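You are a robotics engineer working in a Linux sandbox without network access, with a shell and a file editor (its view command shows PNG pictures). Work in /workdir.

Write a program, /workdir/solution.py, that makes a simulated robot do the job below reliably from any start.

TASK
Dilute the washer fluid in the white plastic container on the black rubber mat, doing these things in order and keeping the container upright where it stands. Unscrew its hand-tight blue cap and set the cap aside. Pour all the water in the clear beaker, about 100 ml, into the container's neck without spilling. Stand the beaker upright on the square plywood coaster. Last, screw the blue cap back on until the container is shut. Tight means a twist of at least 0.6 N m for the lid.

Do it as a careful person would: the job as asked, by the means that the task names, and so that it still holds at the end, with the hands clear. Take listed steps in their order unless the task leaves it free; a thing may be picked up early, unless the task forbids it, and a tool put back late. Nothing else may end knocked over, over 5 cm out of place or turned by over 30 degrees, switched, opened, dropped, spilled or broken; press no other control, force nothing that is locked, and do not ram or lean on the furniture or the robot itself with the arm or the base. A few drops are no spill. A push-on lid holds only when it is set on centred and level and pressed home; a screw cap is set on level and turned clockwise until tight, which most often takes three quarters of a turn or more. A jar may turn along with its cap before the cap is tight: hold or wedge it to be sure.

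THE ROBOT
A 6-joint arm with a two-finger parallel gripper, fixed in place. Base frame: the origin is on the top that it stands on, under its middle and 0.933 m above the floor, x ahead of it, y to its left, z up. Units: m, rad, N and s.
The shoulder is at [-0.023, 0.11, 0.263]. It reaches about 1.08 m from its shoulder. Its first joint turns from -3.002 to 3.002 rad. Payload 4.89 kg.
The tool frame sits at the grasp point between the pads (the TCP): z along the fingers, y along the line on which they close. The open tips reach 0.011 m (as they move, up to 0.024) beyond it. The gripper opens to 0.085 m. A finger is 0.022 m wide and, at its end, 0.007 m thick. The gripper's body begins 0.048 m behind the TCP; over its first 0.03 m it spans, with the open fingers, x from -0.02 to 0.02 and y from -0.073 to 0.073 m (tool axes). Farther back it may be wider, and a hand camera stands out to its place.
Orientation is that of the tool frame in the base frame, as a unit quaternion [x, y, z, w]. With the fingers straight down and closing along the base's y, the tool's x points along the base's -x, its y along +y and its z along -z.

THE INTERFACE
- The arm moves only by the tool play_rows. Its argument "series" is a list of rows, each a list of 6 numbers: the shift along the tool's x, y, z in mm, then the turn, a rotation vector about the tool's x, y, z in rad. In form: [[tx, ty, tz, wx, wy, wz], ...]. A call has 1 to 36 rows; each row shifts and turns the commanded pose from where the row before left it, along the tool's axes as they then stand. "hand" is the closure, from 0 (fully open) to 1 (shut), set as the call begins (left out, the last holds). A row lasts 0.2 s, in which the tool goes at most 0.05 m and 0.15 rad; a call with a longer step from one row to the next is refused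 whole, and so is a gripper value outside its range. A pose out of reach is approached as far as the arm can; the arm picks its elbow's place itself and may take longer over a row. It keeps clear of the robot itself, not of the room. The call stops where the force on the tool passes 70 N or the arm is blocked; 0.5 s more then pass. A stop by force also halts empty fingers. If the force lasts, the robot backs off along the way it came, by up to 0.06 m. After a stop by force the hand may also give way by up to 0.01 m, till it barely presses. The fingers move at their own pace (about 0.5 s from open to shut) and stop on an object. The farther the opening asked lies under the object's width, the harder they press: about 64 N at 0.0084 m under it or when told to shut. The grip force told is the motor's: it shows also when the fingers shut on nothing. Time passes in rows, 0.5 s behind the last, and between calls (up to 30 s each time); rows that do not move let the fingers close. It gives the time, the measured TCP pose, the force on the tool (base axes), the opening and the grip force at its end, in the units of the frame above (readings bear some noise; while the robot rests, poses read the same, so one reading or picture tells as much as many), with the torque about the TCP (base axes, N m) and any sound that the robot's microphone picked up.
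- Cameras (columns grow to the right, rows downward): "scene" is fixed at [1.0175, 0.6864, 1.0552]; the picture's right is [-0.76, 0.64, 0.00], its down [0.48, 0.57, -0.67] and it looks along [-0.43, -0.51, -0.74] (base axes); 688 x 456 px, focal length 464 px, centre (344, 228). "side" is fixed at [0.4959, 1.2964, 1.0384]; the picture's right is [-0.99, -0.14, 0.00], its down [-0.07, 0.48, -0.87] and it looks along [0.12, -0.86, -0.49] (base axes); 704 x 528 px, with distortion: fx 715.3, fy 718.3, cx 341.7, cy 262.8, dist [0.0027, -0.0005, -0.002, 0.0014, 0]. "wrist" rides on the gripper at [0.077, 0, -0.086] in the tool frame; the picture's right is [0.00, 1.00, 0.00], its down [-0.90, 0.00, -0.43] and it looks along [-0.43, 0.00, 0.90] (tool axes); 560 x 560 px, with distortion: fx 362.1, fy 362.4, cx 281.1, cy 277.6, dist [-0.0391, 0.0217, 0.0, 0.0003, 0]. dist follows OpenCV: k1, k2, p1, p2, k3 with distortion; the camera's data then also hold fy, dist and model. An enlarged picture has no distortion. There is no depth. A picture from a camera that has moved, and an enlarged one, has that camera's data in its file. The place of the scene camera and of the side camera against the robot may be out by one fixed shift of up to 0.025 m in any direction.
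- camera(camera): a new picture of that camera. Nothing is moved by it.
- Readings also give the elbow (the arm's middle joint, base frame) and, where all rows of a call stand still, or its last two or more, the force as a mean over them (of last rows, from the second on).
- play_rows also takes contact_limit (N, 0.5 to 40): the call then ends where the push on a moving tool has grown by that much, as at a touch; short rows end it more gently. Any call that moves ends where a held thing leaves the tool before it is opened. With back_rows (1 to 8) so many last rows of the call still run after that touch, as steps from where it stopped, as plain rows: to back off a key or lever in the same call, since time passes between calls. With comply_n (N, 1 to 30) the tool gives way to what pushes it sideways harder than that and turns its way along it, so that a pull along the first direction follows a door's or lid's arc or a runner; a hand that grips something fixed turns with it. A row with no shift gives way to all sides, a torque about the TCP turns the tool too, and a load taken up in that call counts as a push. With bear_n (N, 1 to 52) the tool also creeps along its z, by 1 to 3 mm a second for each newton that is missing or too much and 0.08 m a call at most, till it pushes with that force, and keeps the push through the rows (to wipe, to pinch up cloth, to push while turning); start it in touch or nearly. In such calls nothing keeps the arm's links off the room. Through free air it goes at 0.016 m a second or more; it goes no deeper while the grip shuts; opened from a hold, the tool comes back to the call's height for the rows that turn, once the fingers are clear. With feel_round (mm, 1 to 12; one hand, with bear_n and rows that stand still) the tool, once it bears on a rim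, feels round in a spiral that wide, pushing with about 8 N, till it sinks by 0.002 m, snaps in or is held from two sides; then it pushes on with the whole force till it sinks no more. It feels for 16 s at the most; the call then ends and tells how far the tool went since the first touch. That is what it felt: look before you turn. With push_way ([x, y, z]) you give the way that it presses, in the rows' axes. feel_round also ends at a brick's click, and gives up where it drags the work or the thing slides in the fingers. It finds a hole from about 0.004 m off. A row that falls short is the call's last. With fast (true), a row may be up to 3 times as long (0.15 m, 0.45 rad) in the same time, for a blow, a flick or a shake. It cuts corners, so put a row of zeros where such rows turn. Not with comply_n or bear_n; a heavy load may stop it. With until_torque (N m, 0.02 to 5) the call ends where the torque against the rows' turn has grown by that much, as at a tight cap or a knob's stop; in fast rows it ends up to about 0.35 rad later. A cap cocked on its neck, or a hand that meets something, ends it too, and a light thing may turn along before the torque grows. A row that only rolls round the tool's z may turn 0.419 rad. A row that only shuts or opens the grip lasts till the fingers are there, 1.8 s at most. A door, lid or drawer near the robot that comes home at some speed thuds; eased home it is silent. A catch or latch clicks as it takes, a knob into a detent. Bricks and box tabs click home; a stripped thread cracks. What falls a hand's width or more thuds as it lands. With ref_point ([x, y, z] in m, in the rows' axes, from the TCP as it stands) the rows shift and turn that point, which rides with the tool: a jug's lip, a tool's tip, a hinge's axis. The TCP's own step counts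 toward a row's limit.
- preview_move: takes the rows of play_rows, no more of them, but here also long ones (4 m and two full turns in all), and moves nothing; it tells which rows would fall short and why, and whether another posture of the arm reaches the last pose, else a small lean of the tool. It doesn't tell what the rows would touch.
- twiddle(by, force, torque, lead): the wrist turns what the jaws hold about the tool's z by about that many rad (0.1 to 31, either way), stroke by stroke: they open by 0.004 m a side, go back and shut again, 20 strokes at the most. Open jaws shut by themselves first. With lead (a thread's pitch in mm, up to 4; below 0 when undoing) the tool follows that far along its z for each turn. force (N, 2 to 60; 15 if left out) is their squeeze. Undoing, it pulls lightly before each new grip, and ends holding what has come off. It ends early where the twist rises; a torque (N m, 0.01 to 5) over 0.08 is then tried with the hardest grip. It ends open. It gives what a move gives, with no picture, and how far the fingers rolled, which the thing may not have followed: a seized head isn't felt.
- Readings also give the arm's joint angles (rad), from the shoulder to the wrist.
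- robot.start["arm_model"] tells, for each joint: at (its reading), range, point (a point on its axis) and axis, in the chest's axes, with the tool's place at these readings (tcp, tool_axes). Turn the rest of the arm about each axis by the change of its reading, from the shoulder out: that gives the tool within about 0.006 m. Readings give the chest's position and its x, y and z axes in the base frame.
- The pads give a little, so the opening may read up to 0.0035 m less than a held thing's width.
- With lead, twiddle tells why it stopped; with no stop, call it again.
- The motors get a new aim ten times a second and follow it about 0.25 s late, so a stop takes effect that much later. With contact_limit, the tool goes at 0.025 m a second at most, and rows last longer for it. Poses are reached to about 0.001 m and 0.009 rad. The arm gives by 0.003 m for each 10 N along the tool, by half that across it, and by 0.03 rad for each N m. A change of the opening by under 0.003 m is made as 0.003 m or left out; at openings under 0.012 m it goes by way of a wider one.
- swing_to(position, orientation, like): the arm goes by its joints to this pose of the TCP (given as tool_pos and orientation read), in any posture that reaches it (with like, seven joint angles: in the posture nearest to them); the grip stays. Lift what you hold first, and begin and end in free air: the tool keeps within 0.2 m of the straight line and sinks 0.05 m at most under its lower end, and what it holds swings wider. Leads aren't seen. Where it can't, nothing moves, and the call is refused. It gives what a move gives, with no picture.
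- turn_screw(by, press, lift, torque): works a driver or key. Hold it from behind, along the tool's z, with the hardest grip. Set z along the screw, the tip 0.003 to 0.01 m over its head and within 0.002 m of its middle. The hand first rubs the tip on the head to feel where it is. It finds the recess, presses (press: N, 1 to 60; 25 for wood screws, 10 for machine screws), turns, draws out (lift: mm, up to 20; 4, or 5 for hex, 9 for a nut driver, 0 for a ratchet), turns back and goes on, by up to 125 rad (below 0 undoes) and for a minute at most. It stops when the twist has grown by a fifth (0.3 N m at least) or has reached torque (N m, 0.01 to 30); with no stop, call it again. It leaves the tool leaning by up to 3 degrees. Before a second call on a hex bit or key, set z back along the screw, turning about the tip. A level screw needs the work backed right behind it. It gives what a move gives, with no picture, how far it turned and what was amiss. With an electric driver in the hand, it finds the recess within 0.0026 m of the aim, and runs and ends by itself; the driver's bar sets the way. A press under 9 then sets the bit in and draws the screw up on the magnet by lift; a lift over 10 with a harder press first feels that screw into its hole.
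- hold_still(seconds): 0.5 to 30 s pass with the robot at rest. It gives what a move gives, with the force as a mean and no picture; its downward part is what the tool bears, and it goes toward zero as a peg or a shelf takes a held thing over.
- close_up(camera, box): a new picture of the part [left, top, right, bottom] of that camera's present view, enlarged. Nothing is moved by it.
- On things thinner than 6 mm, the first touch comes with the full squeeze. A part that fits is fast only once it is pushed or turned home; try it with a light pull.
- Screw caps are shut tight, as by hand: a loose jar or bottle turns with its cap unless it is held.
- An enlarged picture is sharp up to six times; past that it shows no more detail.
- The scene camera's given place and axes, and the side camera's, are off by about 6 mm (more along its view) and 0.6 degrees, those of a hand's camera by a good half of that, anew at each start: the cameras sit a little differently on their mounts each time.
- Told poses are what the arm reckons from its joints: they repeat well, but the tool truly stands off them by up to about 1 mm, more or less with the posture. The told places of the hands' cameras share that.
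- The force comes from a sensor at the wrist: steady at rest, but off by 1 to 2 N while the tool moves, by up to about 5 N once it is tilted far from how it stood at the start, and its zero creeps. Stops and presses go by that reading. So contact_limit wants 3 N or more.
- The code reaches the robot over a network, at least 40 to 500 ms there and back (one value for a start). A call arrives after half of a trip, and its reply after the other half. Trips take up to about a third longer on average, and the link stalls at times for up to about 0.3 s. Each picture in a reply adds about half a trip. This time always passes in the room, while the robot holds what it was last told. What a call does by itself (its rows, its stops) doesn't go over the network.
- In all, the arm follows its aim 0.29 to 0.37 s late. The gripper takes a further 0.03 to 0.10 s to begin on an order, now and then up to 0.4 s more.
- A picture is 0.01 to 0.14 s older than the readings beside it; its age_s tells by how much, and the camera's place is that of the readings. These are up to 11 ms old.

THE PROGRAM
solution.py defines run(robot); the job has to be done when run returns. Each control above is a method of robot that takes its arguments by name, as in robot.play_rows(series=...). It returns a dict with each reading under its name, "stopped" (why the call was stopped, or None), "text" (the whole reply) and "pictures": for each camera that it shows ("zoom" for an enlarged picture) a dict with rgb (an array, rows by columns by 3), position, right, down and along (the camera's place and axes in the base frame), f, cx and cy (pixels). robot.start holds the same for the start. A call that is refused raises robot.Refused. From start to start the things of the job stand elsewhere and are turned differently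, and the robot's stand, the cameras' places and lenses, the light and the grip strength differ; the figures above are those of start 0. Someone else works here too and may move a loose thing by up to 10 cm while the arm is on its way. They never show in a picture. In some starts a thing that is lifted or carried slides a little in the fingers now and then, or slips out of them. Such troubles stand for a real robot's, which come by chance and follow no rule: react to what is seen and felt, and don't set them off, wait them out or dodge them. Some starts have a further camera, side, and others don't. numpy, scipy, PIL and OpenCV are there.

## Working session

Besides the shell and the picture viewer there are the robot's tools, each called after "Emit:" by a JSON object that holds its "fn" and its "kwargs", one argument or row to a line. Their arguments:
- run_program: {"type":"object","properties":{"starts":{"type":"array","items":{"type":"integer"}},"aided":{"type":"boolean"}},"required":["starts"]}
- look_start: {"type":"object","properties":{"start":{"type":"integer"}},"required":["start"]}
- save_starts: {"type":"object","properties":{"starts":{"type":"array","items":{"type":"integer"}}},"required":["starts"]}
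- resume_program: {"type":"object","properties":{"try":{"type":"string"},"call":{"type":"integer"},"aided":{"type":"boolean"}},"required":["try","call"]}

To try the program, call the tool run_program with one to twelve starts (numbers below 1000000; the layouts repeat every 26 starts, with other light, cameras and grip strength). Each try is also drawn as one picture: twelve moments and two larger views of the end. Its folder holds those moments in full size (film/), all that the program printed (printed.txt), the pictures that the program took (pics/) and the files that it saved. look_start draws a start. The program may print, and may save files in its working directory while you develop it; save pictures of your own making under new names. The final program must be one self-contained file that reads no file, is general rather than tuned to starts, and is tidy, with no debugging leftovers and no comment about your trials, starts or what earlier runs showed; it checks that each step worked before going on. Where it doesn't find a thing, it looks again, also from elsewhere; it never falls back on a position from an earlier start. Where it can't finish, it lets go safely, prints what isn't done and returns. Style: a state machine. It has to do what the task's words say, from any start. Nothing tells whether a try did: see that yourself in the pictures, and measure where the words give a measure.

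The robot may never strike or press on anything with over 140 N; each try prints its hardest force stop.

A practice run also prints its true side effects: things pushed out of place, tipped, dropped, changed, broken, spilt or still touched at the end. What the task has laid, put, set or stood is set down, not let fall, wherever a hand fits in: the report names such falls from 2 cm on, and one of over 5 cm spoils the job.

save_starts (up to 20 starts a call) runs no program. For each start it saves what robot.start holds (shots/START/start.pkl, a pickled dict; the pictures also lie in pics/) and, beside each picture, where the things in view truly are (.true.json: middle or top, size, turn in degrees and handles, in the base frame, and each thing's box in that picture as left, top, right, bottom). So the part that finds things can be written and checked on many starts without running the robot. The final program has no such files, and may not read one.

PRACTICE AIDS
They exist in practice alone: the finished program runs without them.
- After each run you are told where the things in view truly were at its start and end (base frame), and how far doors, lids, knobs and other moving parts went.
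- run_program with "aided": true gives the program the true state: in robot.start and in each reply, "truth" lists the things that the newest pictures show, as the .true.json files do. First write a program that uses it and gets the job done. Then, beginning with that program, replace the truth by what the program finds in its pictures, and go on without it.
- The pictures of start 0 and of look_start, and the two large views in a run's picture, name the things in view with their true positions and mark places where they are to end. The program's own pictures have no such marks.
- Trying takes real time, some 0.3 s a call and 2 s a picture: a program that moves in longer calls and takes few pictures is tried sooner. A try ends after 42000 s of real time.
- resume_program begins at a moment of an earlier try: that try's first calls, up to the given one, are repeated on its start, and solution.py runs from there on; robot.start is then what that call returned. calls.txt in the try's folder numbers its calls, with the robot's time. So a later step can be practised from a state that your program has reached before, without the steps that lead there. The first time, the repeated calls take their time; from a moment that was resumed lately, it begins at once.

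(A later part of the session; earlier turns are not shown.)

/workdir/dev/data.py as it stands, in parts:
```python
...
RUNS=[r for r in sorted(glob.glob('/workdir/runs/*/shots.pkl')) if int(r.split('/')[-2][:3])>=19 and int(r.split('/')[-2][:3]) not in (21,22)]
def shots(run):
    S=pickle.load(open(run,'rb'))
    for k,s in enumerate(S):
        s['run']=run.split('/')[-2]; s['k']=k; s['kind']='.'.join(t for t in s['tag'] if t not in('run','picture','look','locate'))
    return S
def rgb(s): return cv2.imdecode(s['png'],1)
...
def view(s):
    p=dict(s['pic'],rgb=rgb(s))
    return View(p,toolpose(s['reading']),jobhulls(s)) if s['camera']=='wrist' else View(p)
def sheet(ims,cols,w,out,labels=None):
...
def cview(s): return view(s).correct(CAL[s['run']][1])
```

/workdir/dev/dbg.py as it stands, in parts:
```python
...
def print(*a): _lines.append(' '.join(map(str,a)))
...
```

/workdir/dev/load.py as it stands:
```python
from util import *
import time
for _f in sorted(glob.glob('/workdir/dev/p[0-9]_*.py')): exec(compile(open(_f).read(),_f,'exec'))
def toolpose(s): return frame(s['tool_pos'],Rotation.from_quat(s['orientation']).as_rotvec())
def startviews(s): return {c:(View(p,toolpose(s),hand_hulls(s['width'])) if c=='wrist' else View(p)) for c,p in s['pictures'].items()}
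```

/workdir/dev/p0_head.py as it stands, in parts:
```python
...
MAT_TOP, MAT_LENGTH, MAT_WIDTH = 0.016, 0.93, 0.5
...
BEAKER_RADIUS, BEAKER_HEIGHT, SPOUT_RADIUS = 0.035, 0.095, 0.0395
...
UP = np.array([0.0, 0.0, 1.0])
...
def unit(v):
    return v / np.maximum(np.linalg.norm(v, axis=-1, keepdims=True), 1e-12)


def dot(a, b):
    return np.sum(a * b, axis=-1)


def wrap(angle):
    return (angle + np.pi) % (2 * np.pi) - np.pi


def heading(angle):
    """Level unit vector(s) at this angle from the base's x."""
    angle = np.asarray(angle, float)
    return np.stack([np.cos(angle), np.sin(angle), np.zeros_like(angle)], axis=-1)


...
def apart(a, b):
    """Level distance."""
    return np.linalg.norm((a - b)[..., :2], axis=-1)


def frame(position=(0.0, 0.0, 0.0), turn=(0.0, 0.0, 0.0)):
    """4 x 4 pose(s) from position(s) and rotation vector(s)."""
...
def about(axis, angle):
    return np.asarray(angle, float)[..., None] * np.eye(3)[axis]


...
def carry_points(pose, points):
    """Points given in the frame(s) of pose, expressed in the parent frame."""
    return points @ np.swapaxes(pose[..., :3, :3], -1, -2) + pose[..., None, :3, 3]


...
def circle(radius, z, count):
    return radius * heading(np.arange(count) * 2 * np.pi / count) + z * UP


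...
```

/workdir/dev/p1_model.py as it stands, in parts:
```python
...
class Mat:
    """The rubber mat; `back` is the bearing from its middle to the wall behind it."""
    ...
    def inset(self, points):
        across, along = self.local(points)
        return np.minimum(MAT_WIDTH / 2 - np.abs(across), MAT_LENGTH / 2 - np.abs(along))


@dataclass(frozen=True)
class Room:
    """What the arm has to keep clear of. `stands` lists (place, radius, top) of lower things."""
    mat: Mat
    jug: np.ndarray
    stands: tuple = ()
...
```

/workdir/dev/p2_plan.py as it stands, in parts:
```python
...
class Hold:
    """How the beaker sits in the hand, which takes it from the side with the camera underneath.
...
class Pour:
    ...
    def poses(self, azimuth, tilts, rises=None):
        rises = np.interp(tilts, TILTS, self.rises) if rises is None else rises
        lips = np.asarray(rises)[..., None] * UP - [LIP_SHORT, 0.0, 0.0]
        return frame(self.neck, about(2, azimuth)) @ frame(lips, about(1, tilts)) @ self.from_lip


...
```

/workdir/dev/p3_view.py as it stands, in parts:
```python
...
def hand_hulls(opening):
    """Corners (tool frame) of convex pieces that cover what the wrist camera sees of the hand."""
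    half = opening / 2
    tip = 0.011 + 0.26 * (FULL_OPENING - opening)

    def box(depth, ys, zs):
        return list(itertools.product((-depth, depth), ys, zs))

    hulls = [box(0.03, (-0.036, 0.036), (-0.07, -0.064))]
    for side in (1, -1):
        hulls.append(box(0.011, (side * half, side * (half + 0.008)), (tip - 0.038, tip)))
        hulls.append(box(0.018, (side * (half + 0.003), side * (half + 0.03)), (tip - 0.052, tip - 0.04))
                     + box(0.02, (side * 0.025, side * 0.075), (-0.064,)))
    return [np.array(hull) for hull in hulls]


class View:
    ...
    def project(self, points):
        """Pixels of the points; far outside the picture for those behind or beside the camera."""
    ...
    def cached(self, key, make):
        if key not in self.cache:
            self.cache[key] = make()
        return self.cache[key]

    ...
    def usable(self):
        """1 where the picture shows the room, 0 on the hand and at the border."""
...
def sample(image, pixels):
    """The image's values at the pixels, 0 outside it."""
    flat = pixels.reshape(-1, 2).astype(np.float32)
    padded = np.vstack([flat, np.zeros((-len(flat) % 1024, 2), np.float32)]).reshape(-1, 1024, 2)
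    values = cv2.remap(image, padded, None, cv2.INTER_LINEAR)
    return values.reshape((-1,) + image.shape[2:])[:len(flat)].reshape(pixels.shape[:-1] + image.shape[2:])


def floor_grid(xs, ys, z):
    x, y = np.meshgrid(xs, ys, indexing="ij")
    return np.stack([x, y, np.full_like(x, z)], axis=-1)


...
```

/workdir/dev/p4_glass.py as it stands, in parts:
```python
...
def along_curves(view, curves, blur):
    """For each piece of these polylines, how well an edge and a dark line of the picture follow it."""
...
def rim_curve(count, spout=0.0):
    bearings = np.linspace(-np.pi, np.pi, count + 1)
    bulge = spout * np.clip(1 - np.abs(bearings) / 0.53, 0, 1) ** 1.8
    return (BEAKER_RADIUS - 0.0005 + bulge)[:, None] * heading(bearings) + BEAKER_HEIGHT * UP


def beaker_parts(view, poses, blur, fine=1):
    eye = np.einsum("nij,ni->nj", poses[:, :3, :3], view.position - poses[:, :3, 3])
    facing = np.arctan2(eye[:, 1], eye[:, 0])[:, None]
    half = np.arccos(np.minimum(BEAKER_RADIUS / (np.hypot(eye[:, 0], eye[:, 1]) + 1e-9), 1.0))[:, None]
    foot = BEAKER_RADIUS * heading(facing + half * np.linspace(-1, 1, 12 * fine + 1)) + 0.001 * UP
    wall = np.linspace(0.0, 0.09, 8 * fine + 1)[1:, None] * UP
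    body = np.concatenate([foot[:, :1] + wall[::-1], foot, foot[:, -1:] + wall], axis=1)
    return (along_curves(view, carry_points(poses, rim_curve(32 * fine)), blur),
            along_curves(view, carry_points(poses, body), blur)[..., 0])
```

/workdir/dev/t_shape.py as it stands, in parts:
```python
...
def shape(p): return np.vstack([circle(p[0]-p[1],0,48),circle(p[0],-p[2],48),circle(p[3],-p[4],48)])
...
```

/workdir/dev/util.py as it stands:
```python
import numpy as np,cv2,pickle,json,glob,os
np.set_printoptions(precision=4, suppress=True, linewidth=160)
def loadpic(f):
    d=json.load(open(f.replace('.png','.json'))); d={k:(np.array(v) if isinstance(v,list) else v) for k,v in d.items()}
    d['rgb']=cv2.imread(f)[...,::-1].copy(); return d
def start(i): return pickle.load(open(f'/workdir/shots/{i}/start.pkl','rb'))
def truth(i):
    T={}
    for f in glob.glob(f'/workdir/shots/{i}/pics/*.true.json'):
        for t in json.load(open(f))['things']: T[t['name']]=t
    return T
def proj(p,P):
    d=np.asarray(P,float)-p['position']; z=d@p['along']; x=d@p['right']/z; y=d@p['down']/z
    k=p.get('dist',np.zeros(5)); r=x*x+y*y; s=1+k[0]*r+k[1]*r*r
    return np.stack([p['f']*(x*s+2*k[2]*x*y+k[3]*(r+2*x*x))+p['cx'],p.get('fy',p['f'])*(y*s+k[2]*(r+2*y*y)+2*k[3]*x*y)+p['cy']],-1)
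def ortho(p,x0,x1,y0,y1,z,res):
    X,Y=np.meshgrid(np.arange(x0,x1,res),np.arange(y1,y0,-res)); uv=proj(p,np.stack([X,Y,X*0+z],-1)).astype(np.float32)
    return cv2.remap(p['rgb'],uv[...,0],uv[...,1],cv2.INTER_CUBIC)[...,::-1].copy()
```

View /tmp/a.png

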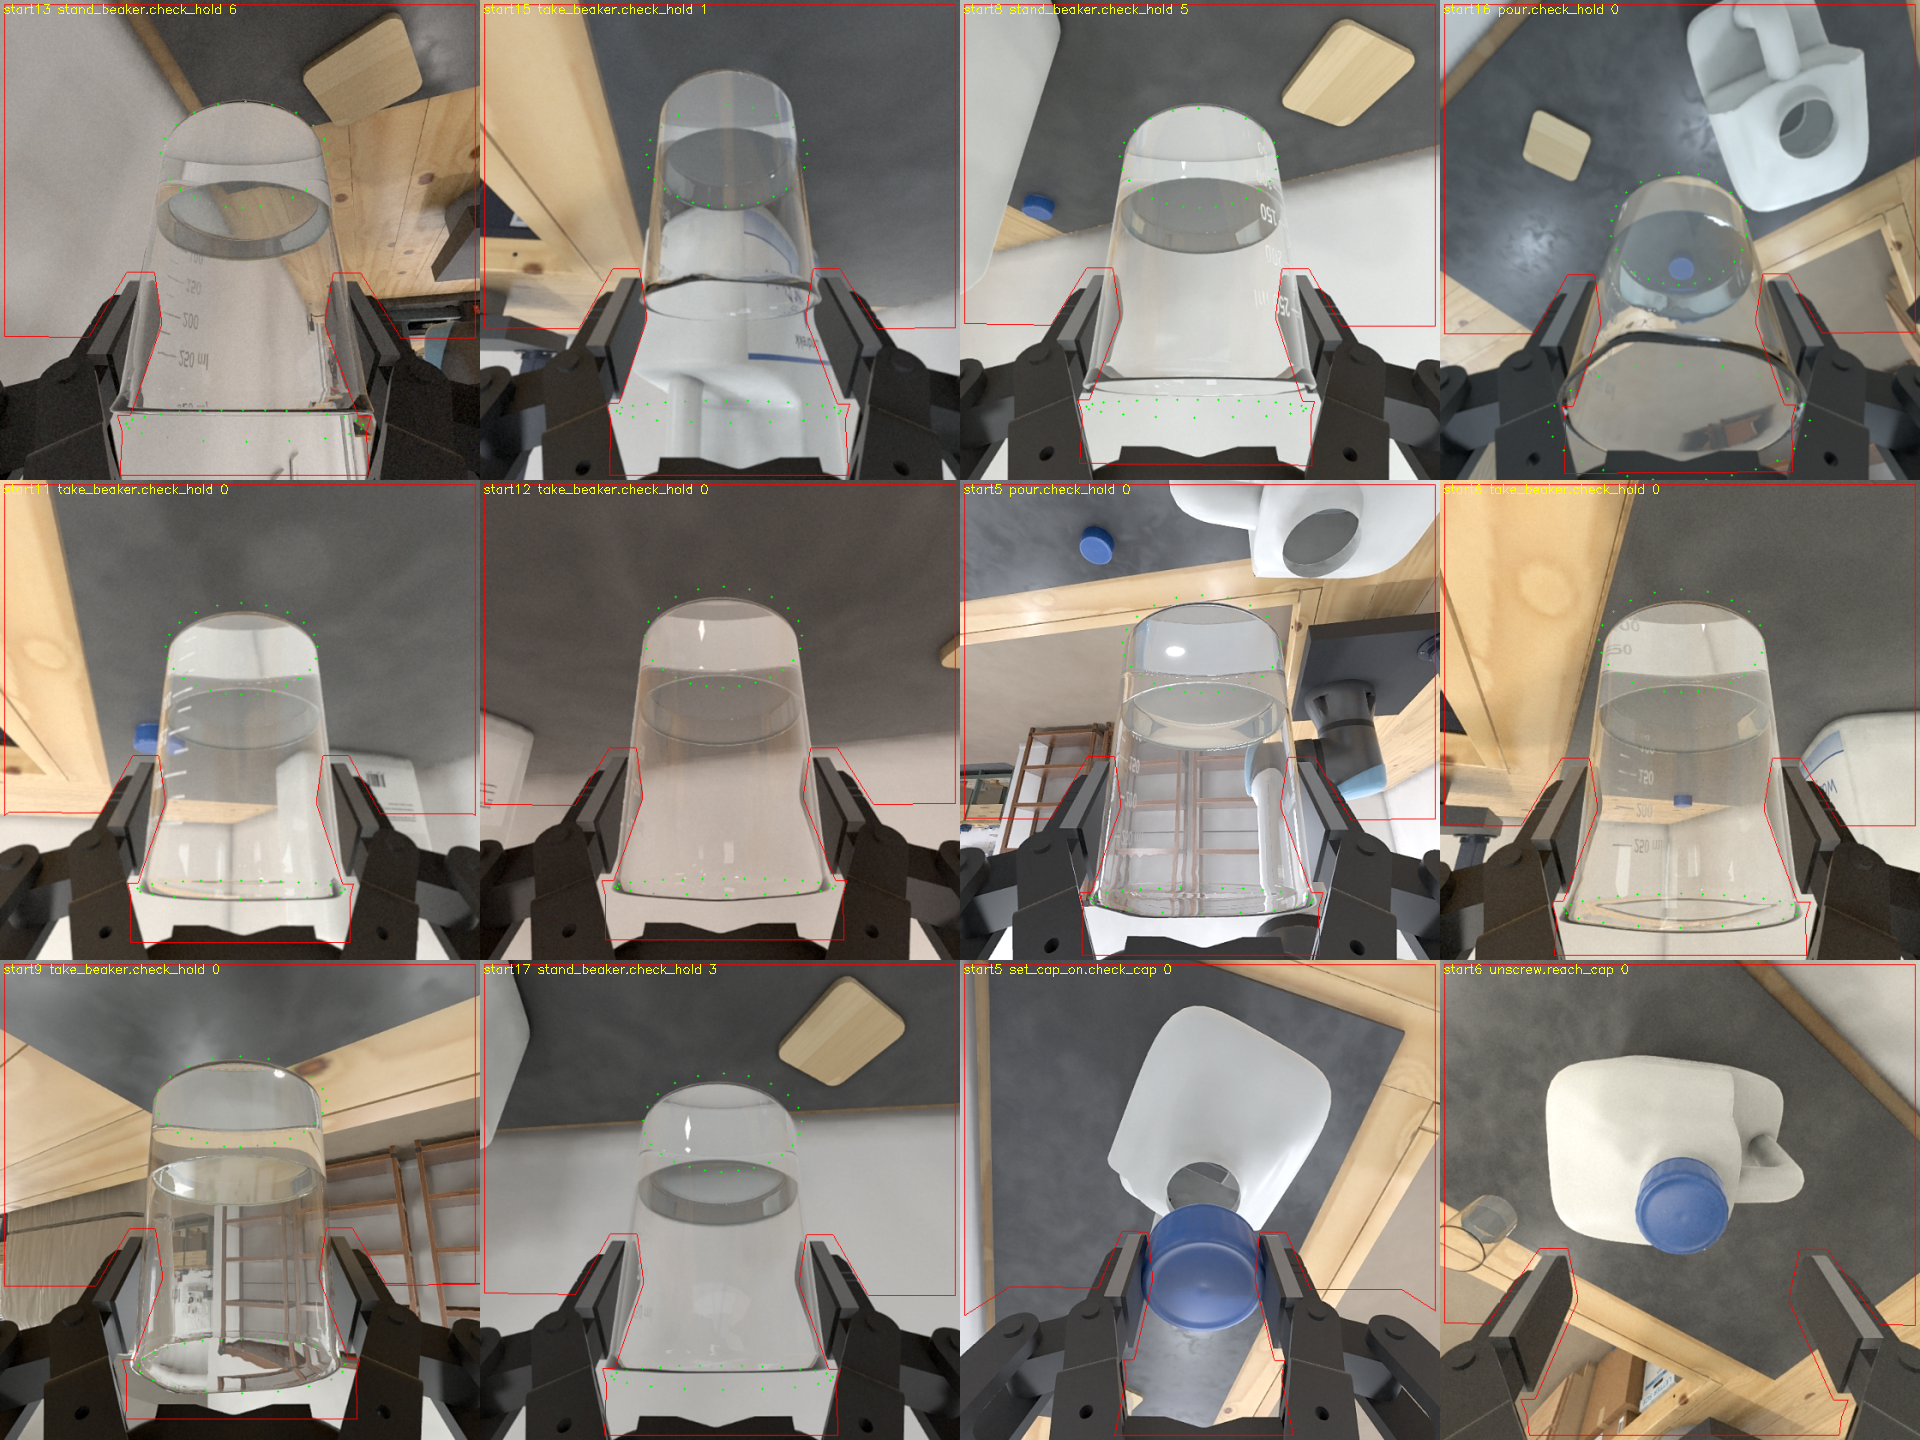

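```bash
cd /workdir/dev; sed -i 's/(-0.07, -0.064))\]/(-0.07, -0.061))]/' p3_view.py; python3 - <<'E'
s=open('p4_glass.py').read()
s=s[:s.index('def beaker_parts')]+'''FILLET=0.004
RR=0.035
def beaker_match(view, poses, blur, spout=0.0):
    """How well the picture shows a beaker at each of these poses; about 0.5 where there is one."""
    eye = np.einsum("nij,ni->nj", poses[:, :3, :3], view.position - poses[:, :3, 3])[:, None]
    half = np.arccos(np.minimum(BEAKER_RADIUS / (np.linalg.norm(eye[..., :2], axis=-1) + 1e-9), 1.0))
    outward = heading(np.arctan2(eye[..., 1], eye[..., 0]) + half * np.linspace(-1, 1, 17))
    core = (RR - FILLET) * outward + FILLET * UP
    bend = np.abs((eye - core)[..., 2:]) * outward - np.maximum(dot(eye - core, outward) - FILLET, 0)[..., None] * UP
    foot, wall = core + FILLET * unit(bend), np.linspace(0.0, 0.085, 11)[1:, None] * UP
    body = np.concatenate([foot[:, :1] + wall[::-1], foot, foot[:, -1:] + wall], axis=1)
    on_body = along_curves(view, carry_points(poses, body), blur)
    on_rim = along_curves(view, carry_points(poses, rim_curve(72 if spout else 32, spout)), blur)
    return on_rim, on_body[...,0]
'''
open('p4_glass.py','w').write(s)
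E
cat > t_fil.py <<'E'
from data import *
import data,load
V=[]
for r in RUNS[1:]:
    S=shots(r)
    for s in S:
        if s['kind']=='take_beaker.check_hold' and s['truth']['water beaker']['tilt']==0 and 'start15' not in r and 'start0' not in r:
            v=cview(s); v.hulls=hand_hulls(s['reading']['width']); V.append((v,s['job']['hold']['beaker'],s))
def sc(v,H,X,blur=1.0):
    rim,body=beaker_match(v,v.tool@H@frame(X),blur); return rim[...,0].mean(1)*.3+rim[...,1].mean(1)*.3+body.mean(1)
g=np.mgrid[-.005:.0051:.001,-.003:.0031:.001,-.004:.0041:.001].reshape(3,-1).T
for RR,F in ((.035,.002),(.035,.004),(.035,.006),(.035,.008),(.0345,.004),(.0345,.006),(.034,.004),(.034,.006),(.0355,.006)):
    load.FILLET=F; load.RR=RR; o=[]
    for v,H,s in V:
        x=g[sc(v,H,g,1.5).argmax()]
        f=optimize.minimize(lambda x:-sc(v,H,x[None])[0],x,method='Nelder-Mead',options=dict(initial_simplex=x+np.vstack([np.zeros(3),np.eye(3)*.0005]),xatol=1e-4,fatol=1e-2))
        o.append([*f.x*1000,-f.fun])
    print(RR,F,np.mean(o,0),np.std(o,0))
E
time python3 t_fil.py
```

```text
0.035 0.002 [ 3.0692 -0.1253  0.4159  0.8928] [1.4278 1.2557 1.3324 0.0923]
0.035 0.004 [ 2.804  -0.118  -0.3548  0.8628] [1.4092 1.28   1.7129 0.1035]
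0.035 0.006 [ 1.9338 -0.0783 -0.245   0.8295] [1.6203 1.1779 1.7794 0.104 ]
0.035 0.008 [ 1.2996 -0.0776 -0.7975  0.7735] [1.6046 1.1634 1.8917 0.1051]
0.0345 0.004 [ 1.727  -0.1321 -0.077   0.882 ] [1.5043 1.2222 1.8127 0.112 ]
0.0345 0.006 [ 0.7861 -0.0599  0.1849  0.8571] [1.3539 1.1954 1.256  0.1035]
0.034 0.004 [ 0.6998 -0.0697  0.2201  0.8915] [1.2902 1.2077 1.2657 0.0983]
0.034 0.006 [-0.1611 -0.0298  0.2016  0.868 ] [1.3375 1.2906 1.2665 0.1066]
0.0355 0.006 [ 2.953  -0.0919 -0.6447  0.7743] [1.734  1.2213 1.8522 0.1079]
real	0m12.616s
user	0m11.809s
sys	0m0.987s
```

```bash
cd /workdir/dev; grep -h "hand': 1.0" ../runs/023*/log.txt | grep -o " w 0.0[67][0-9]*" | sort | uniq -c; cat > p4_glass.py <<'E'


def line_layers(view, blur):
    """Layers that tell, by direction, how clearly an edge and a thin dark line run through each pixel."""
    def make():
        level = np.log(view.rgb.astype(np.float32) + 10)
        dy, dx = np.gradient(cv2.GaussianBlur(level, (0, 0), 0.9), axis=(0, 1))
        xx, xy, yy = (cv2.GaussianBlur(dot(a, b), (0, 0), 0.8) for a, b in ((dx, dx), (dx, dy), (dy, dy)))
        edge = np.dstack([xx - yy, 2 * xy]) / (xx + yy + 4 * np.percentile(xx + yy, 30) + 1e-6)[..., None]
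        grey = cv2.GaussianBlur(level.mean(axis=2), (0, 0), 1.2)
        xx, xy, yy = (cv2.Sobel(grey, -1, 2 - k, k) for k in range(3))
        line = np.dstack([xx - yy, 2 * xy, xx + yy])
        size = np.linalg.norm(line, axis=2, keepdims=True)
        line /= size + 3 * np.percentile(size, 30) + 1e-6
        return np.dstack([edge, line[..., :2] * np.clip(2 * line[..., 2:], 0, 1)]) * view.usable[..., None]
    return view.cached(("lines", blur), lambda: cv2.GaussianBlur(view.cached("lines", make), (0, 0), blur))


def along_curves(view, curves, blur):
    """For each piece of these polylines, how well an edge and a dark line of the picture follow it."""
    pixels = view.project(curves)
    x, y = np.moveaxis(unit(np.diff(pixels, axis=-2)), -1, 0)
    values = sample(line_layers(view, blur), (pixels[..., 1:, :] + pixels[..., :-1, :]) / 2)
    return values[..., ::2] * (y * y - x * x)[..., None] - values[..., 1::2] * (2 * x * y)[..., None]


def beaker_match(view, poses, blur, with_spout=False):
    """How well the picture shows a beaker's rim, sides and rounded foot at each pose; 0.5 is well."""
    bearings = np.linspace(-np.pi, np.pi, 97 if with_spout else 33)
    bulge = with_spout * 0.0038 * np.clip(1 - np.abs(bearings) / 0.53, 0, 1) ** 1.8
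    rim = (BEAKER_RADIUS - 0.0005 + bulge)[:, None] * heading(bearings) + BEAKER_HEIGHT * UP
    radius, rounding = BEAKER_RADIUS - 0.001, 0.004
    eye = np.einsum("nij,ni->nj", poses[:, :3, :3], view.position - poses[:, :3, 3])[:, None]
    half = np.arccos(radius / np.maximum(np.linalg.norm(eye[..., :2], axis=-1), radius))
    outward = heading(np.arctan2(eye[..., 1], eye[..., 0]) + half * np.linspace(-1, 1, 15))
    core = (radius - rounding) * outward + rounding * UP
    sight = eye - core
    foot = core + rounding * unit(np.abs(sight[..., 2:]) * outward
                                  - np.maximum(dot(sight, outward) - rounding, 0)[..., None] * UP)
    wall = np.linspace(0.0, 0.085, 9)[1:, None] * UP
    body = np.concatenate([foot[:, :1] + wall[::-1], foot, foot[:, -1:] + wall], axis=1)
    on_rim, on_body = (along_curves(view, carry_points(poses, curve), blur) for curve in (rim, body))
    weaker_half = np.sort(on_rim[..., 0].reshape(len(poses), 4, -1).mean(axis=2), axis=1)[:, :2]
    return 0.45 * on_rim[..., 1].mean(axis=1) + 0.2 * weaker_half.mean(axis=1) + 0.35 * on_body[..., 0].mean(axis=1)


def climb(score, starts, steps):
    """The best parameters near any of the starts, by a pattern search, and their score."""
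    moves = np.array(list(itertools.product((0, -1, 1), repeat=len(steps)))) * steps
    for scale in (1, 1, 1, 0.5, 0.5, 0.25, 0.25):
        tries = starts[:, None] + scale * moves
        scores = score(tries.reshape(-1, len(steps))).reshape(len(starts), -1)
        starts = tries[np.arange(len(starts)), scores.argmax(axis=1)]
    return starts[scores.max(axis=1).argmax()], scores.max()


def find_beaker(views, mat, z=MAT_TOP):
    """Pose of the foot of the beaker that stands at this height, x toward the spout; or None."""
    def score(x, blur, with_spout=False):
        poses = frame(np.column_stack([x[:, :2], np.full(len(x), z)]), about(2, x[:, 2] if with_spout else 0.0))
        total = np.zeros(len(x))
        for view in views:
            shown = sample(view.usable, view.project(poses[:, :3, 3] + 0.06 * UP)) > 0
            if shown.any():
                total[shown] += np.maximum(beaker_match(view, poses[shown], blur, with_spout) - 0.15, 0.0)
        return total

    grid = mat.grid(0.004, 0.08)[:, :2]
    place, _ = climb(lambda x: score(x, 1.3), grid[np.argsort(-score(grid, 1.6))[:40]], [0.0015, 0.0015])
    turns = np.array([[*place, yaw] for yaw in np.radians(np.arange(0, 360, 10))])
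    (x, y, yaw), best = climb(lambda x: score(x, 0.8, True), turns, [0.0004, 0.0004, 0.05])
    global DBG; DBG=best+0.15
    return frame([x, y, z], about(2, yaw)) if best > 0.2 else None


def beaker_in_hand(view, hold):
    """The hold as the picture shows it, or None. The beaker can slide along the pads and pivot on them."""
    def poses(x):
        shifts = np.column_stack([x[:, 0], x[:, 3] if x.shape[1] > 3 else 0 * x[:, 0], x[:, 1]])
        return frame(turn=about(1, x[:, 2])) @ hold.beaker @ frame(shifts)

    def score(x, blur, with_spout=False):
        return beaker_match(view, view.tool @ poses(x) @ frame(turn=about(2, hold.spout)), blur, with_spout)

    grid = np.mgrid[-0.016:0.0161:0.004, -0.046:0.0101:0.002, -0.36:0.361:0.04].reshape(3, -1).T
    rough, _ = climb(lambda x: score(x, 2.0), grid[np.argsort(-score(grid, 3.0))[:30]], [0.002, 0.001, 0.02])
    fine, best = climb(lambda x: score(x, 1.0, True), np.append(rough, 0.0)[None], [0.001, 0.0005, 0.01, 0.0005])
    global DBG; DBG=best,fine
    return replace(hold, beaker=poses(fine[None])[0]) if best > 0.2 else None
E
python3 - <<'E'
s=open('/workdir/dev/p1_model.py').read()
s=s.replace('''        return np.minimum(MAT_WIDTH / 2 - np.abs(across), MAT_LENGTH / 2 - np.abs(along))
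''','''        return np.minimum(MAT_WIDTH / 2 - np.abs(across), MAT_LENGTH / 2 - np.abs(along))

    def grid(self, step, beyond):
        """Places all over the mat, and this far beyond its three open edges."""
        across = np.arange(-MAT_WIDTH / 2 - beyond, MAT_WIDTH / 2 + min(beyond, 0.0), step)
        along = np.arange(-MAT_LENGTH / 2 - beyond, MAT_LENGTH / 2 + beyond, step)
        return carry_points(frame(self.middle, about(2, self.back)), floor_grid(across, along, 0.0).reshape(-1, 3))
''')
open('/workdir/dev/p1_model.py','w').write(s)
E
cat >> data.py <<'E'
def runmat(S): return Mat(**[x for x in S if x['kind'].startswith('find_')][0]['job']['mat'])
E
cat > t_bk3.py <<'E'
from data import *
import load,sys
for r in RUNS[1:][int(sys.argv[1])::2]:
    S=shots(r); m=runmat(S); o=[]
    sets=[[s for s in S if s['kind']=='calibrate.overview']]+[[s] for s in S if s['kind'].endswith('locate_beaker')][:3]+[[s for s in S if s['kind']=='take_beaker'][:1]]+[[s] for s in S if s['kind']=='stand_beaker'][1:3]
    for ss in sets:
        t=ss[-1]['truth']['water beaker']; V=[cview(s) for s in ss]; t0=time.time()
        p=find_beaker(V,m,t['foot_top_z'][0])
        o.append('%s %.2f '%(ss[0]['kind'][:4],load.DBG)+('None' if p is None else '%4.1f %4d'%(1000*apart(p[:3,3],np.array(t['centre'])),np.degrees(wrap(np.arctan2(p[1,0],p[0,0])-np.radians(t['yaw']+180))))))
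    print(S[0]['run'],' | '.join(o),'%.1fs'%(time.time()-t0),flush=True)
E
(python3 t_bk3.py 0 > /tmp/o0 & python3 t_bk3.py 1 > /tmp/o1; wait; cat /tmp/o0 /tmp/o1)
```

```text
      1  w 0.068
      1  w 0.0684
      1  w 0.069
      2  w 0.0692
      1  w 0.0693
      1  w 0.0696
      1  w 0.0698
      1  w 0.0699
      2  w 0.07
      1  w 0.0716
020_start0 cali 0.92  1.6    0 | find 0.63  1.6    0 | take 0.63  1.7    0 | take 0.58  1.6   96 | stan 0.15 None | stan 0.15 None 0.3s
020_start10 cali 0.98  0.6    0 | find 0.61  1.3    0 | take 0.63  0.9   -8 | take 0.44  2.5  -32 | stan 0.47  4.3   69 | stan 0.68  3.6   -1 0.6s
020_start2 cali 0.63  2.1    1 | find 0.67  2.8   -2 | take 0.68  2.6    0 | take 0.65  1.9   -3 | stan 0.68  1.1    0 | stan 0.73  0.8    0 0.6s
023_start11 cali 0.61  0.8    1 | find 0.67  1.0    2 | take 0.58  1.1   -2 | take 0.58  1.8 -134 | stan 0.51  2.3   -2 | stan 0.72  1.8    0 0.5s
023_start13 cali 0.66  2.1    0 | find 0.68  1.6   -1 | take 0.62  2.3    4 | take 0.40  2.2  130 | stan 0.41  1.8    2 | stan 0.61  1.5    0 0.7s
023_start15 cali 0.37  2.3   -5 | find 0.63  2.1    2 | take 0.64  1.8  155 | take 0.21 None | take 0.60  2.4    1 0.9s
023_start17 cali 1.47  2.3    0 | find 0.69  1.1   -1 | take 0.69  1.1    0 | take 0.60  1.0 -170 | stan 0.64  2.9    3 | stan 0.70  1.8    0 0.7s
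023_start5 cali 1.42  1.8   -3 | find 0.67  1.8    1 | take 0.63  1.3    3 | take 0.60  1.3    3 | stan 0.56  1.9    4 | stan 0.70  2.0    0 0.7s
023_start8 cali 1.35  2.8    0 | find 0.70  2.0    0 | take 0.69  1.9    0 | take 0.73  1.3    2 | stan 0.70  2.3    0 | stan 0.59  3.6   -5 0.6s
020_start1 cali 0.98  2.6   -2 | find 0.71  2.9   -2 | take 0.67  2.8   -1 | take 0.41  2.9 -126 | stan 0.44  3.9   85 | stan 0.73  2.0    0 0.8s
020_start13 cali 0.66  1.9   -3 | find 0.67  1.9    0 | take 0.62  2.0    5 | take 0.42  2.2  118 | stan 0.47  1.2    0 | stan 0.61  0.7   -1 0.8s
020_start3 cali 1.44  2.7    0 | find 0.65  2.4    0 | take 0.68  2.1   -2 | take 0.69  2.4   -1 | stan 0.56  1.1   -1 | stan 0.56  1.0    0 0.7s
023_start12 cali 1.32  4.2    0 | find 0.63  4.0   -1 | take 0.58  3.4    2 | take 0.64  4.3  123 | stan 0.62  2.6 -174 | stan 0.61  1.4    0 0.8s
023_start14 cali 1.12  2.9    0 | find 0.70  3.4   -3 | take 0.67  3.3   -3 | take 0.50  4.9 -126 | stan 0.57  4.4  170 | stan 0.57  3.3  116 0.6s
023_start16 cali 1.00  3.7   -7 | find 0.67  3.8    1 | take 0.57  4.6    2 | take 0.59  3.6   -2 | stan 0.61  3.2   -1 | stan 0.60  3.2    3 0.7s
023_start4 cali 1.24  0.6  152 | find 0.69  1.1    1 | take 0.62  0.9    1 | take 0.54  2.0   -1 | stan 0.67  3.6    0 | stan 0.59  2.7    0 0.7s
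023_start6 cali 1.04  3.7   -1 | find 0.63  3.1    3 | take 0.66  2.8    0 | take 0.54  3.9  150 | stan 0.62  4.2    3 | stan 0.60  3.2    0 0.7s
023_start9 cali 0.62  1.3    0 | find 0.71  0.9   -1 | take 0.72  0.6   -2 | take 0.46  1.4   81 | stan 0.40  0.4  168 | stan 0.62  0.7    0 0.8s
```

```bash
cd /workdir/dev; cat > t_ih.py <<'E'
from data import *
import load,sys
for r in RUNS[1:][int(sys.argv[1])::2]:
    S=shots(r); H0=None
    for s in S:
        if not s['job'] or not s['job']['hold'] : continue
        if H0 is None: H0=Hold(s['job']['hold']['beaker'],wrap(s['job']['hold']['spout']+np.pi))
        if s['kind'] not in ('take_beaker.check_hold','pour.check_hold','pour','stand_beaker.check_hold','stand_beaker'): continue
        v=cview(s); v.hulls=hand_hulls(s['reading']['width']); t=s['truth']['water beaker']; t0=time.time()
        h=beaker_in_hand(v,H0); b,x=load.DBG
        if h is None: print(s['run'],s['kind'],'None',b); continue
        P=v.tool@h.beaker; c=carry_points(P,np.array([[0,0,.0475]]))[0]
        print(s['run'],'%-24s'%s['kind'],'%.2f'%b,'x',(x*[1000,1000,57.3,1000]).round(1),'err',(P[:3,:3].T@(c-t['centre'])*1000).round(1),'tilt %.1f'%np.degrees(np.arccos(P[2,2])),t['tilt'],'%.1fs'%(time.time()-t0))
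E
(python3 t_ih.py 0 > /tmp/o0 & python3 t_ih.py 1 > /tmp/o1; wait; cat /tmp/o0 /tmp/o1)
```

```text
020_start0 take_beaker.check_hold   0.46 x [-11.  -33.8  -0.4  -0.5] err [-1.8  1.3  1.4] tilt 0.6 0 0.7s
020_start0 pour.check_hold          0.46 x [ -8.2 -34.7   0.3  -1. ] err [0.5 0.7 0.9] tilt 0.2 0 0.6s
020_start0 pour.check_hold          0.47 x [ -9.  -34.9  -0.1  -1.2] err [-0.5  0.2  0.7] tilt 47.2 47 0.6s
020_start0 stand_beaker.check_hold  0.48 x [ -9.2 -34.9   4.9  -0.9] err [-1.3  1.6  1.1] tilt 4.8 5 0.6s
020_start0 stand_beaker             0.46 x [ -7.8 -35.    5.    0.9] err [-0.2  2.8  1. ] tilt 5.1 5 0.6s
020_start0 stand_beaker.check_hold  0.46 x [ -8.  -34.9   4.9   0.6] err [0.4 2.7 1. ] tilt 4.7 5 0.6s
020_start0 stand_beaker             0.46 x [ -7.5 -35.    5.    0.6] err [0.1 2.1 1.4] tilt 5.0 5 0.6s
020_start0 stand_beaker.check_hold  0.45 x [ -8.2 -34.8   4.6   0.6] err [-0.1  2.3  0.8] tilt 4.7 5 0.6s
020_start0 stand_beaker             0.46 x [ -8.  -34.9   4.7   1. ] err [0.  3.2 0.9] tilt 5.1 5 0.5s
020_start0 stand_beaker.check_hold  0.45 x [ -9.8 -34.8   3.9   0.2] err [-0.3  2.1  1.2] tilt 3.4 5 0.6s
020_start0 stand_beaker             0.46 x [ -8.  -35.    4.7   1.1] err [0.4 3.  0.9] tilt 4.5 5 0.5s
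020_start0 stand_beaker.check_hold  0.45 x [-10.  -34.7   3.7   0.6] err [-0.7  2.4  1.1] tilt 4.2 5 0.6s
020_start0 stand_beaker             0.45 x [-14.3 -35.2   1.1   0.9] err [-0.7  2.2  1.4] tilt 1.1 3 0.6s
020_start0 stand_beaker.check_hold  0.44 x [-15.  -34.9   0.9   0.4] err [-1.6  2.7  1.3] tilt 0.9 2 0.6s
020_start0 stand_beaker             0.45 x [-14.  -35.    0.7   0.9] err [-0.7  2.9  0.6] tilt 0.5 2 0.6s
020_start0 stand_beaker.check_hold  0.45 x [-13.  -34.8   1.4   0.8] err [-0.7  2.3  1.6] tilt 1.5 2 0.6s
020_start0 stand_beaker             0.45 x [-12.  -35.    1.4   1. ] err [0.  2.9 0.9] tilt 1.7 2 0.6s
020_start0 stand_beaker.check_hold  0.46 x [-13.3 -34.4   1.1   0.9] err [-0.9  3.   1.3] tilt 1.1 2 0.6s
020_start0 stand_beaker             0.45 x [-14.2 -35.   -0.1   1. ] err [-0.8  2.4  1.2] tilt 0.3 2 0.5s
020_start10 take_beaker.check_hold   0.45 x [-1.5  1.   0.   0.2] err [-1.9  0.5  1.7] tilt 0.1 1 0.5s
020_start10 pour.check_hold          0.36 x [-1.2  1.8  0.1  0.9] err [-0.9  0.9  1.4] tilt 0.2 0 0.5s
020_start10 pour.check_hold          0.40 x [-2.5  0.2 -1.7 -1.6] err [-1.7 -1.5  0.8] tilt 46.1 46 0.5s
020_start10 stand_beaker.check_hold  0.41 x [-5.2 -1.5 -3.9 -1.5] err [-1.8 -2.3  1.1] tilt 3.7 3 0.5s
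020_start10 stand_beaker             0.40 x [-9.8 -3.4 -6.6 -2. ] err [-2.4 -2.4  1.8] tilt 6.6 5 0.5s
020_start2 take_beaker.check_hold   0.58 x [24.8 -9.1 16.6 -1. ] err [ 19.5  -0.5 -10.1] tilt 16.7 0 0.5s
020_start2 pour.check_hold          0.56 x [ 3.3  1.1 -0.1 -0.6] err [ 2.7 -0.5  0.8] tilt 0.3 0 0.6s
020_start2 pour.check_hold          0.53 x [24.5 -8.9 16.6 -0.1] err [20.  -0.3 -9.7] tilt 64.0 47 0.6s
020_start2 stand_beaker.check_hold  0.55 x [25.3 -9.  17.2 -1.8] err [20.1 -1.7 -9.9] tilt 17.2 0 0.6s
020_start2 stand_beaker             0.54 x [22.8 -9.5 17.  -0.8] err [ 18.   -0.7 -10.4] tilt 17.1 0 0.4s
023_start11 take_beaker.check_hold   0.39 x [25.5  3.1 -6.2  0.1] err [26.5 -0.8  4.1] tilt 6.3 0 0.4s
023_start11 pour.check_hold          0.36 x [20.8  3.  -6.2  0.6] err [22.  -0.3  3.6] tilt 6.1 0 0.5s
023_start11 pour                     0.37 x [17.5  1.8 -6.7 -0.1] err [18.5 -0.6  2.6] tilt 42.3 48 0.5s
023_start11 stand_beaker.check_hold  0.37 x [23.8  2.9 -6.3 -0.1] err [24.6 -0.6  3.9] tilt 6.2 0 0.5s
023_start11 stand_beaker             0.35 x [23.5  3.3 -6.2 -0.1] err [24.7 -0.9  3.6] tilt 6.2 0 0.5s
023_start13 take_beaker.check_hold   0.34 x [ 27.5   6.5 -10.2  -2.3] err [30.2 -1.2  6.6] tilt 10.1 0 0.6s
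023_start13 pour.check_hold          0.38 x [24.3  2.6 -8.2 -2.3] err [26.2 -0.5  3.8] tilt 8.3 3 0.5s
023_start13 pour                     0.38 x [21.3  1.8 -8.  -0.9] err [24.2  1.3  3.2] tilt 42.5 46 0.5s
023_start13 stand_beaker.check_hold  0.53 x [27.  -3.  -5.  -0.1] err [31.4  0.6  0.6] tilt 4.9 6 0.6s
023_start13 stand_beaker             0.48 x [-4.2 -2.9 -5.  -0.8] err [0.1 0.5 0.6] tilt 5.0 6 0.6s
023_start15 take_beaker.check_hold   0.52 x [  9.8 -35.4  -0.1   1. ] err [-0.   1.7  1.4] tilt 0.2 1 0.6s
023_start17 take_beaker.check_hold   0.47 x [ 1.  -0.4  1.3  0.1] err [ 0.2 -0.3  0.4] tilt 1.2 0 0.6s
023_start17 pour.check_hold          0.32 x [23.   2.8 -7.2 -0.1] err [26.2  0.7  3.7] tilt 7.1 1 0.6s
023_start17 pour                     0.36 x [ 7.2  2.1 -6.3  1.2] err [9.4 1.5 3.4] tilt 41.1 46 0.5s
023_start17 stand_beaker.check_hold  0.46 x [12.  -1.1 -4.9  0. ] err [12.9  0.5  1.3] tilt 5.0 3 0.5s
023_start17 stand_beaker             0.51 x [-1.  -0.8 -5.  -2. ] err [ 0.2 -1.2  1.9] tilt 5.3 3 0.5s
023_start5 take_beaker.check_hold   0.40 x [-1.2  0.5  0.  -0.2] err [-1.6  0.8 -0. ] tilt 0.0 0 0.6s
023_start5 pour.check_hold          0.34 x [-10.    4.9  -8.3   0.9] err [-6.8  2.2  4.8] tilt 8.2 0 0.6s
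023_start5 pour                     0.42 x [ 1.5 -0.8  2.1  1.1] err [ 0.6  3.  -1.1] tilt 49.3 47 0.6s
023_start5 stand_beaker.check_hold  0.36 x [-0.5  0.8  0.1  0.2] err [-0.4  0.8  0.6] tilt 0.2 0 0.6s
023_start5 stand_beaker             0.44 x [ 0.   0.1  0.7 -0.6] err [ 0.1 -1.5  0.7] tilt 0.9 0 0.6s
023_start8 take_beaker.check_hold   0.36 x [20.3  2.5 -6.   1.2] err [20.4  0.4  4.2] tilt 6.1 0 0.6s
023_start8 pour.check_hold          0.42 x [26.8  2.4 -5.9 -1.4] err [26.8 -3.1  4.5] tilt 5.9 1 0.5s
023_start8 pour                     0.42 x [29.5  1.9 -6.4 -2.1] err [29.4 -3.5  3.6] tilt 40.6 48 0.5s
023_start8 stand_beaker.check_hold  0.56 x [ 4.2 -5.9  4.   0.4] err [ 1.3 -1.  -0.4] tilt 4.1 5 0.3s
023_start8 stand_beaker             0.49 x [  6.2 -12.2   2.1   1.4] err [ 5.8  0.6 -5.2] tilt 2.2 7 0.3s
020_start1 take_beaker.check_hold   0.47 x [ 2.5  0.5  0.4 -0.2] err [2.8 0.1 1.4] tilt 0.6 0 0.5s
020_start1 pour.check_hold          0.45 x [ 0.5 -0.1  0.  -0.6] err [1.  0.3 0.1] tilt 0.2 0 0.4s
020_start1 pour.check_hold          0.49 x [ 0.8  1.5  0.  -0.2] err [1.8 0.7 2. ] tilt 47.6 48 0.5s
020_start1 stand_beaker.check_hold  0.47 x [1.5 0.4 0.9 0.9] err [2.2 1.9 1. ] tilt 1.1 0 0.5s
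020_start1 stand_beaker             0.33 x [-4.2  0.2 -1.7  1.2] err [0.2 1.5 1.4] tilt 1.7 2 0.5s
020_start13 take_beaker.check_hold   0.29 x [ 25.    6.5 -10.   -0.8] err [28.1  0.4  7.1] tilt 10.2 0 0.5s
020_start13 pour.check_hold          0.39 x [20.5  2.5 -8.2 -1.4] err [21.4  0.3  4.1] tilt 8.2 2 0.4s
020_start13 pour.check_hold          0.39 x [22.   1.4 -7.9 -1.2] err [23.6  0.7  3.3] tilt 42.6 46 0.5s
020_start13 stand_beaker.check_hold  0.35 x [17.   2.3 -8.  -0.4] err [18.5  0.8  4. ] tilt 7.9 2 0.5s
020_start13 stand_beaker             0.39 x [28.   2.4 -7.9  0.2] err [29.7  1.1  4.5] tilt 8.0 2 0.5s
020_start3 take_beaker.check_hold   0.51 x [10.5 -3.   7.6 -1. ] err [ 7.1 -0.4 -2.3] tilt 7.3 0 0.6s
020_start3 pour.check_hold          0.53 x [ 1.8  0.4  0.1 -1.4] err [ 1.1 -1.2  0.8] tilt 0.5 1 0.6s
020_start3 pour.check_hold          0.49 x [10.8 -3.4  7.4 -1.1] err [ 7.5 -0.6 -2.9] tilt 54.7 48 0.6s
020_start3 stand_beaker.check_hold  0.55 x [-0.2  0.4 -0.6 -1.1] err [ 0.5 -1.2  0.9] tilt 0.7 1 0.5s
020_start3 stand_beaker             0.56 x [-0.8  0.2 -0.4 -1.1] err [-0.  -1.1  0.8] tilt 0.3 0 0.5s
023_start12 take_beaker.check_hold   0.38 x [-3.3  2.6 -4.2 -1.4] err [-1.9 -1.8  3.3] tilt 4.4 0 0.5s
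023_start12 pour.check_hold          0.32 x [21.3  3.1 -5.4 -0.6] err [23.  -1.5  3. ] tilt 5.3 1 0.5s
023_start12 pour                     0.45 x [ 3.8  0.5  2.1 -1.2] err [ 3.5 -1.6  0.3] tilt 49.7 48 0.4s
023_start12 stand_beaker.check_hold  0.41 x [ 9.   1.5 -4.6  0.1] err [ 9.3 -0.2  2.2] tilt 4.6 2 0.4s
023_start12 stand_beaker             0.43 x [ 9.   1.6 -4.6  0.4] err [10.5  0.   2.6] tilt 4.5 2 0.4s
023_start14 take_beaker.check_hold   0.49 x [ 3.5  0.9  1.1 -0.2] err [2.3 0.4 1.5] tilt 1.1 0 0.5s
023_start14 pour.check_hold          0.44 x [7.3 0.  3.9 0. ] err [4.7 1.2 0.1] tilt 3.8 0 0.4s
023_start14 pour                     0.56 x [0.8 0.4 0.4 1. ] err [0. 2. 0.] tilt 47.8 47 0.5s
023_start14 stand_beaker.check_hold  0.46 x [ 0.8  0.8 -0.3  1.5] err [0.5 2.2 0.5] tilt 0.2 0 0.5s
023_start14 stand_beaker             0.48 x [ 1.5  0.6 -0.3  1.5] err [1.2 2.4 1.5] tilt 0.4 0 0.5s
023_start16 take_beaker.check_hold   0.40 x [ 15.5 -15.6   7.    0. ] err [ 12.5  -0.2 -12.8] tilt 7.0 0 0.6s
023_start16 pour.check_hold          0.37 x [-20.3 -48.2 -24.2   1.9] err [-14.3   2.2 -43.2] tilt 24.3 0 0.4s
023_start16 pour                     0.34 x [-20.  -51.4 -23.3   0.4] err [-14.3   0.5 -45.8] tilt 26.9 47 0.5s
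023_start16 stand_beaker.check_hold  0.31 x [ 19.3 -26.3   8.2  -0.6] err [ 16.8   1.  -19.4] tilt 8.1 1 0.5s
023_start16 stand_beaker             0.30 x [ 4.  -7.9 -1.1  0. ] err [ 4.1 -0.3 -1.3] tilt 1.3 1 0.5s
023_start4 take_beaker.check_hold   0.35 x [-2.5  2.5 -3.3 -1.8] err [-1.6 -2.1  2.8] tilt 3.5 0 0.5s
023_start4 pour.check_hold          0.33 x [-0.8  2.4 -3.7  0.6] err [-0.1  0.7  2.5] tilt 3.8 0 0.5s
023_start4 pour                     0.38 x [3.  0.8 2.3 0.8] err [1.6 0.6 0.8] tilt 49.8 48 0.5s
023_start4 stand_beaker.check_hold  0.35 x [-1.2  2.3 -3.6  0. ] err [-0.6  0.5  2.7] tilt 3.5 0 0.5s
023_start4 stand_beaker             0.38 x [-1.2  2.6 -3.6 -0.5] err [-0.3 -0.9  2.6] tilt 3.4 1 0.5s
023_start6 take_beaker.check_hold   0.41 x [ 0.   1.3 -1.3  1.1] err [-1.1  3.1  1.3] tilt 1.4 0 0.5s
023_start6 pour.check_hold          0.26 x [ 20.3   5.3 -10.   -0.8] err [22.1  1.3  5.6] tilt 9.8 0 0.5s
023_start6 pour                     0.34 x [ 20.3   3.4 -10.9  -2.3] err [23.6 -0.9  3.4] tilt 41.6 47 0.5s
023_start6 stand_beaker.check_hold  0.40 x [ 4.2  0.1  3.3 -2. ] err [ 1.4 -0.   0.4] tilt 3.3 1 0.5s
023_start6 stand_beaker             0.37 x [ 2.8  1.2 -0.4  0.1] err [1.3 2.3 1.2] tilt 0.4 1 0.6s
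023_start9 take_beaker.check_hold   0.47 x [ 0.2 -0.6  0.3 -1.8] err [ 0.2 -1.2  0.9] tilt 0.3 0 0.6s
023_start9 pour.check_hold          0.48 x [-1.5 -1.1  0.3 -0.1] err [-1.3  0.5  0.6] tilt 0.4 0 0.5s
023_start9 pour                     0.46 x [-0.5 -2.5  1.6 -0.9] err [-1.4 -0.6 -1.2] tilt 48.7 47 0.5s
023_start9 stand_beaker.check_hold  0.48 x [ 0.  -0.6  0.3 -1.4] err [-0.6 -0.8  0.9] tilt 0.4 0 0.5s
023_start9 stand_beaker             0.48 x [-0.5 -0.9  0.6 -1.6] err [-0.6 -1.4  0.2] tilt 0.5 0 0.5s
```

```bash
cd /workdir/dev; cat > t_ih2.py <<'E'
from data import *
import load
ims=[];lab=[]
for r,kind in (('020_start2','take_beaker.check_hold'),('023_start11','take_beaker.check_hold'),('023_start16','pour.check_hold'),('023_start6','pour.check_hold')):
    S=shots(f'/workdir/runs/{r}/shots.pkl'); s=[s for s in S if s['kind']==kind][0]
    H0=Hold(s['job']['hold']['beaker'],wrap(s['job']['hold']['spout']+np.pi))
    v=cview(s); v.hulls=hand_hulls(s['reading']['width']); h=beaker_in_hand(v,H0)
    im=np.clip((v.rgb/255.)**0.7*280-10,0,255).astype(np.uint8); im=cv2.resize(im,None,fx=2,fy=2,interpolation=cv2.INTER_CUBIC)
    for hh,c in ((H0,(0,255,0)),(h,(255,0,0))):
        for p in v.project(carry_points(v.tool@hh.beaker,np.vstack([circle(.033,0.001,24),circle(.0345,.095,24)]))): cv2.circle(im,tuple(np.round(2*p+.5).astype(int).tolist()),2,c,-1)
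    ims.append(im[160:1120,160:960])
sheet(ims,2,800,'/tmp/a.png')
E
python3 t_ih2.py
```

```text
(no output)
```

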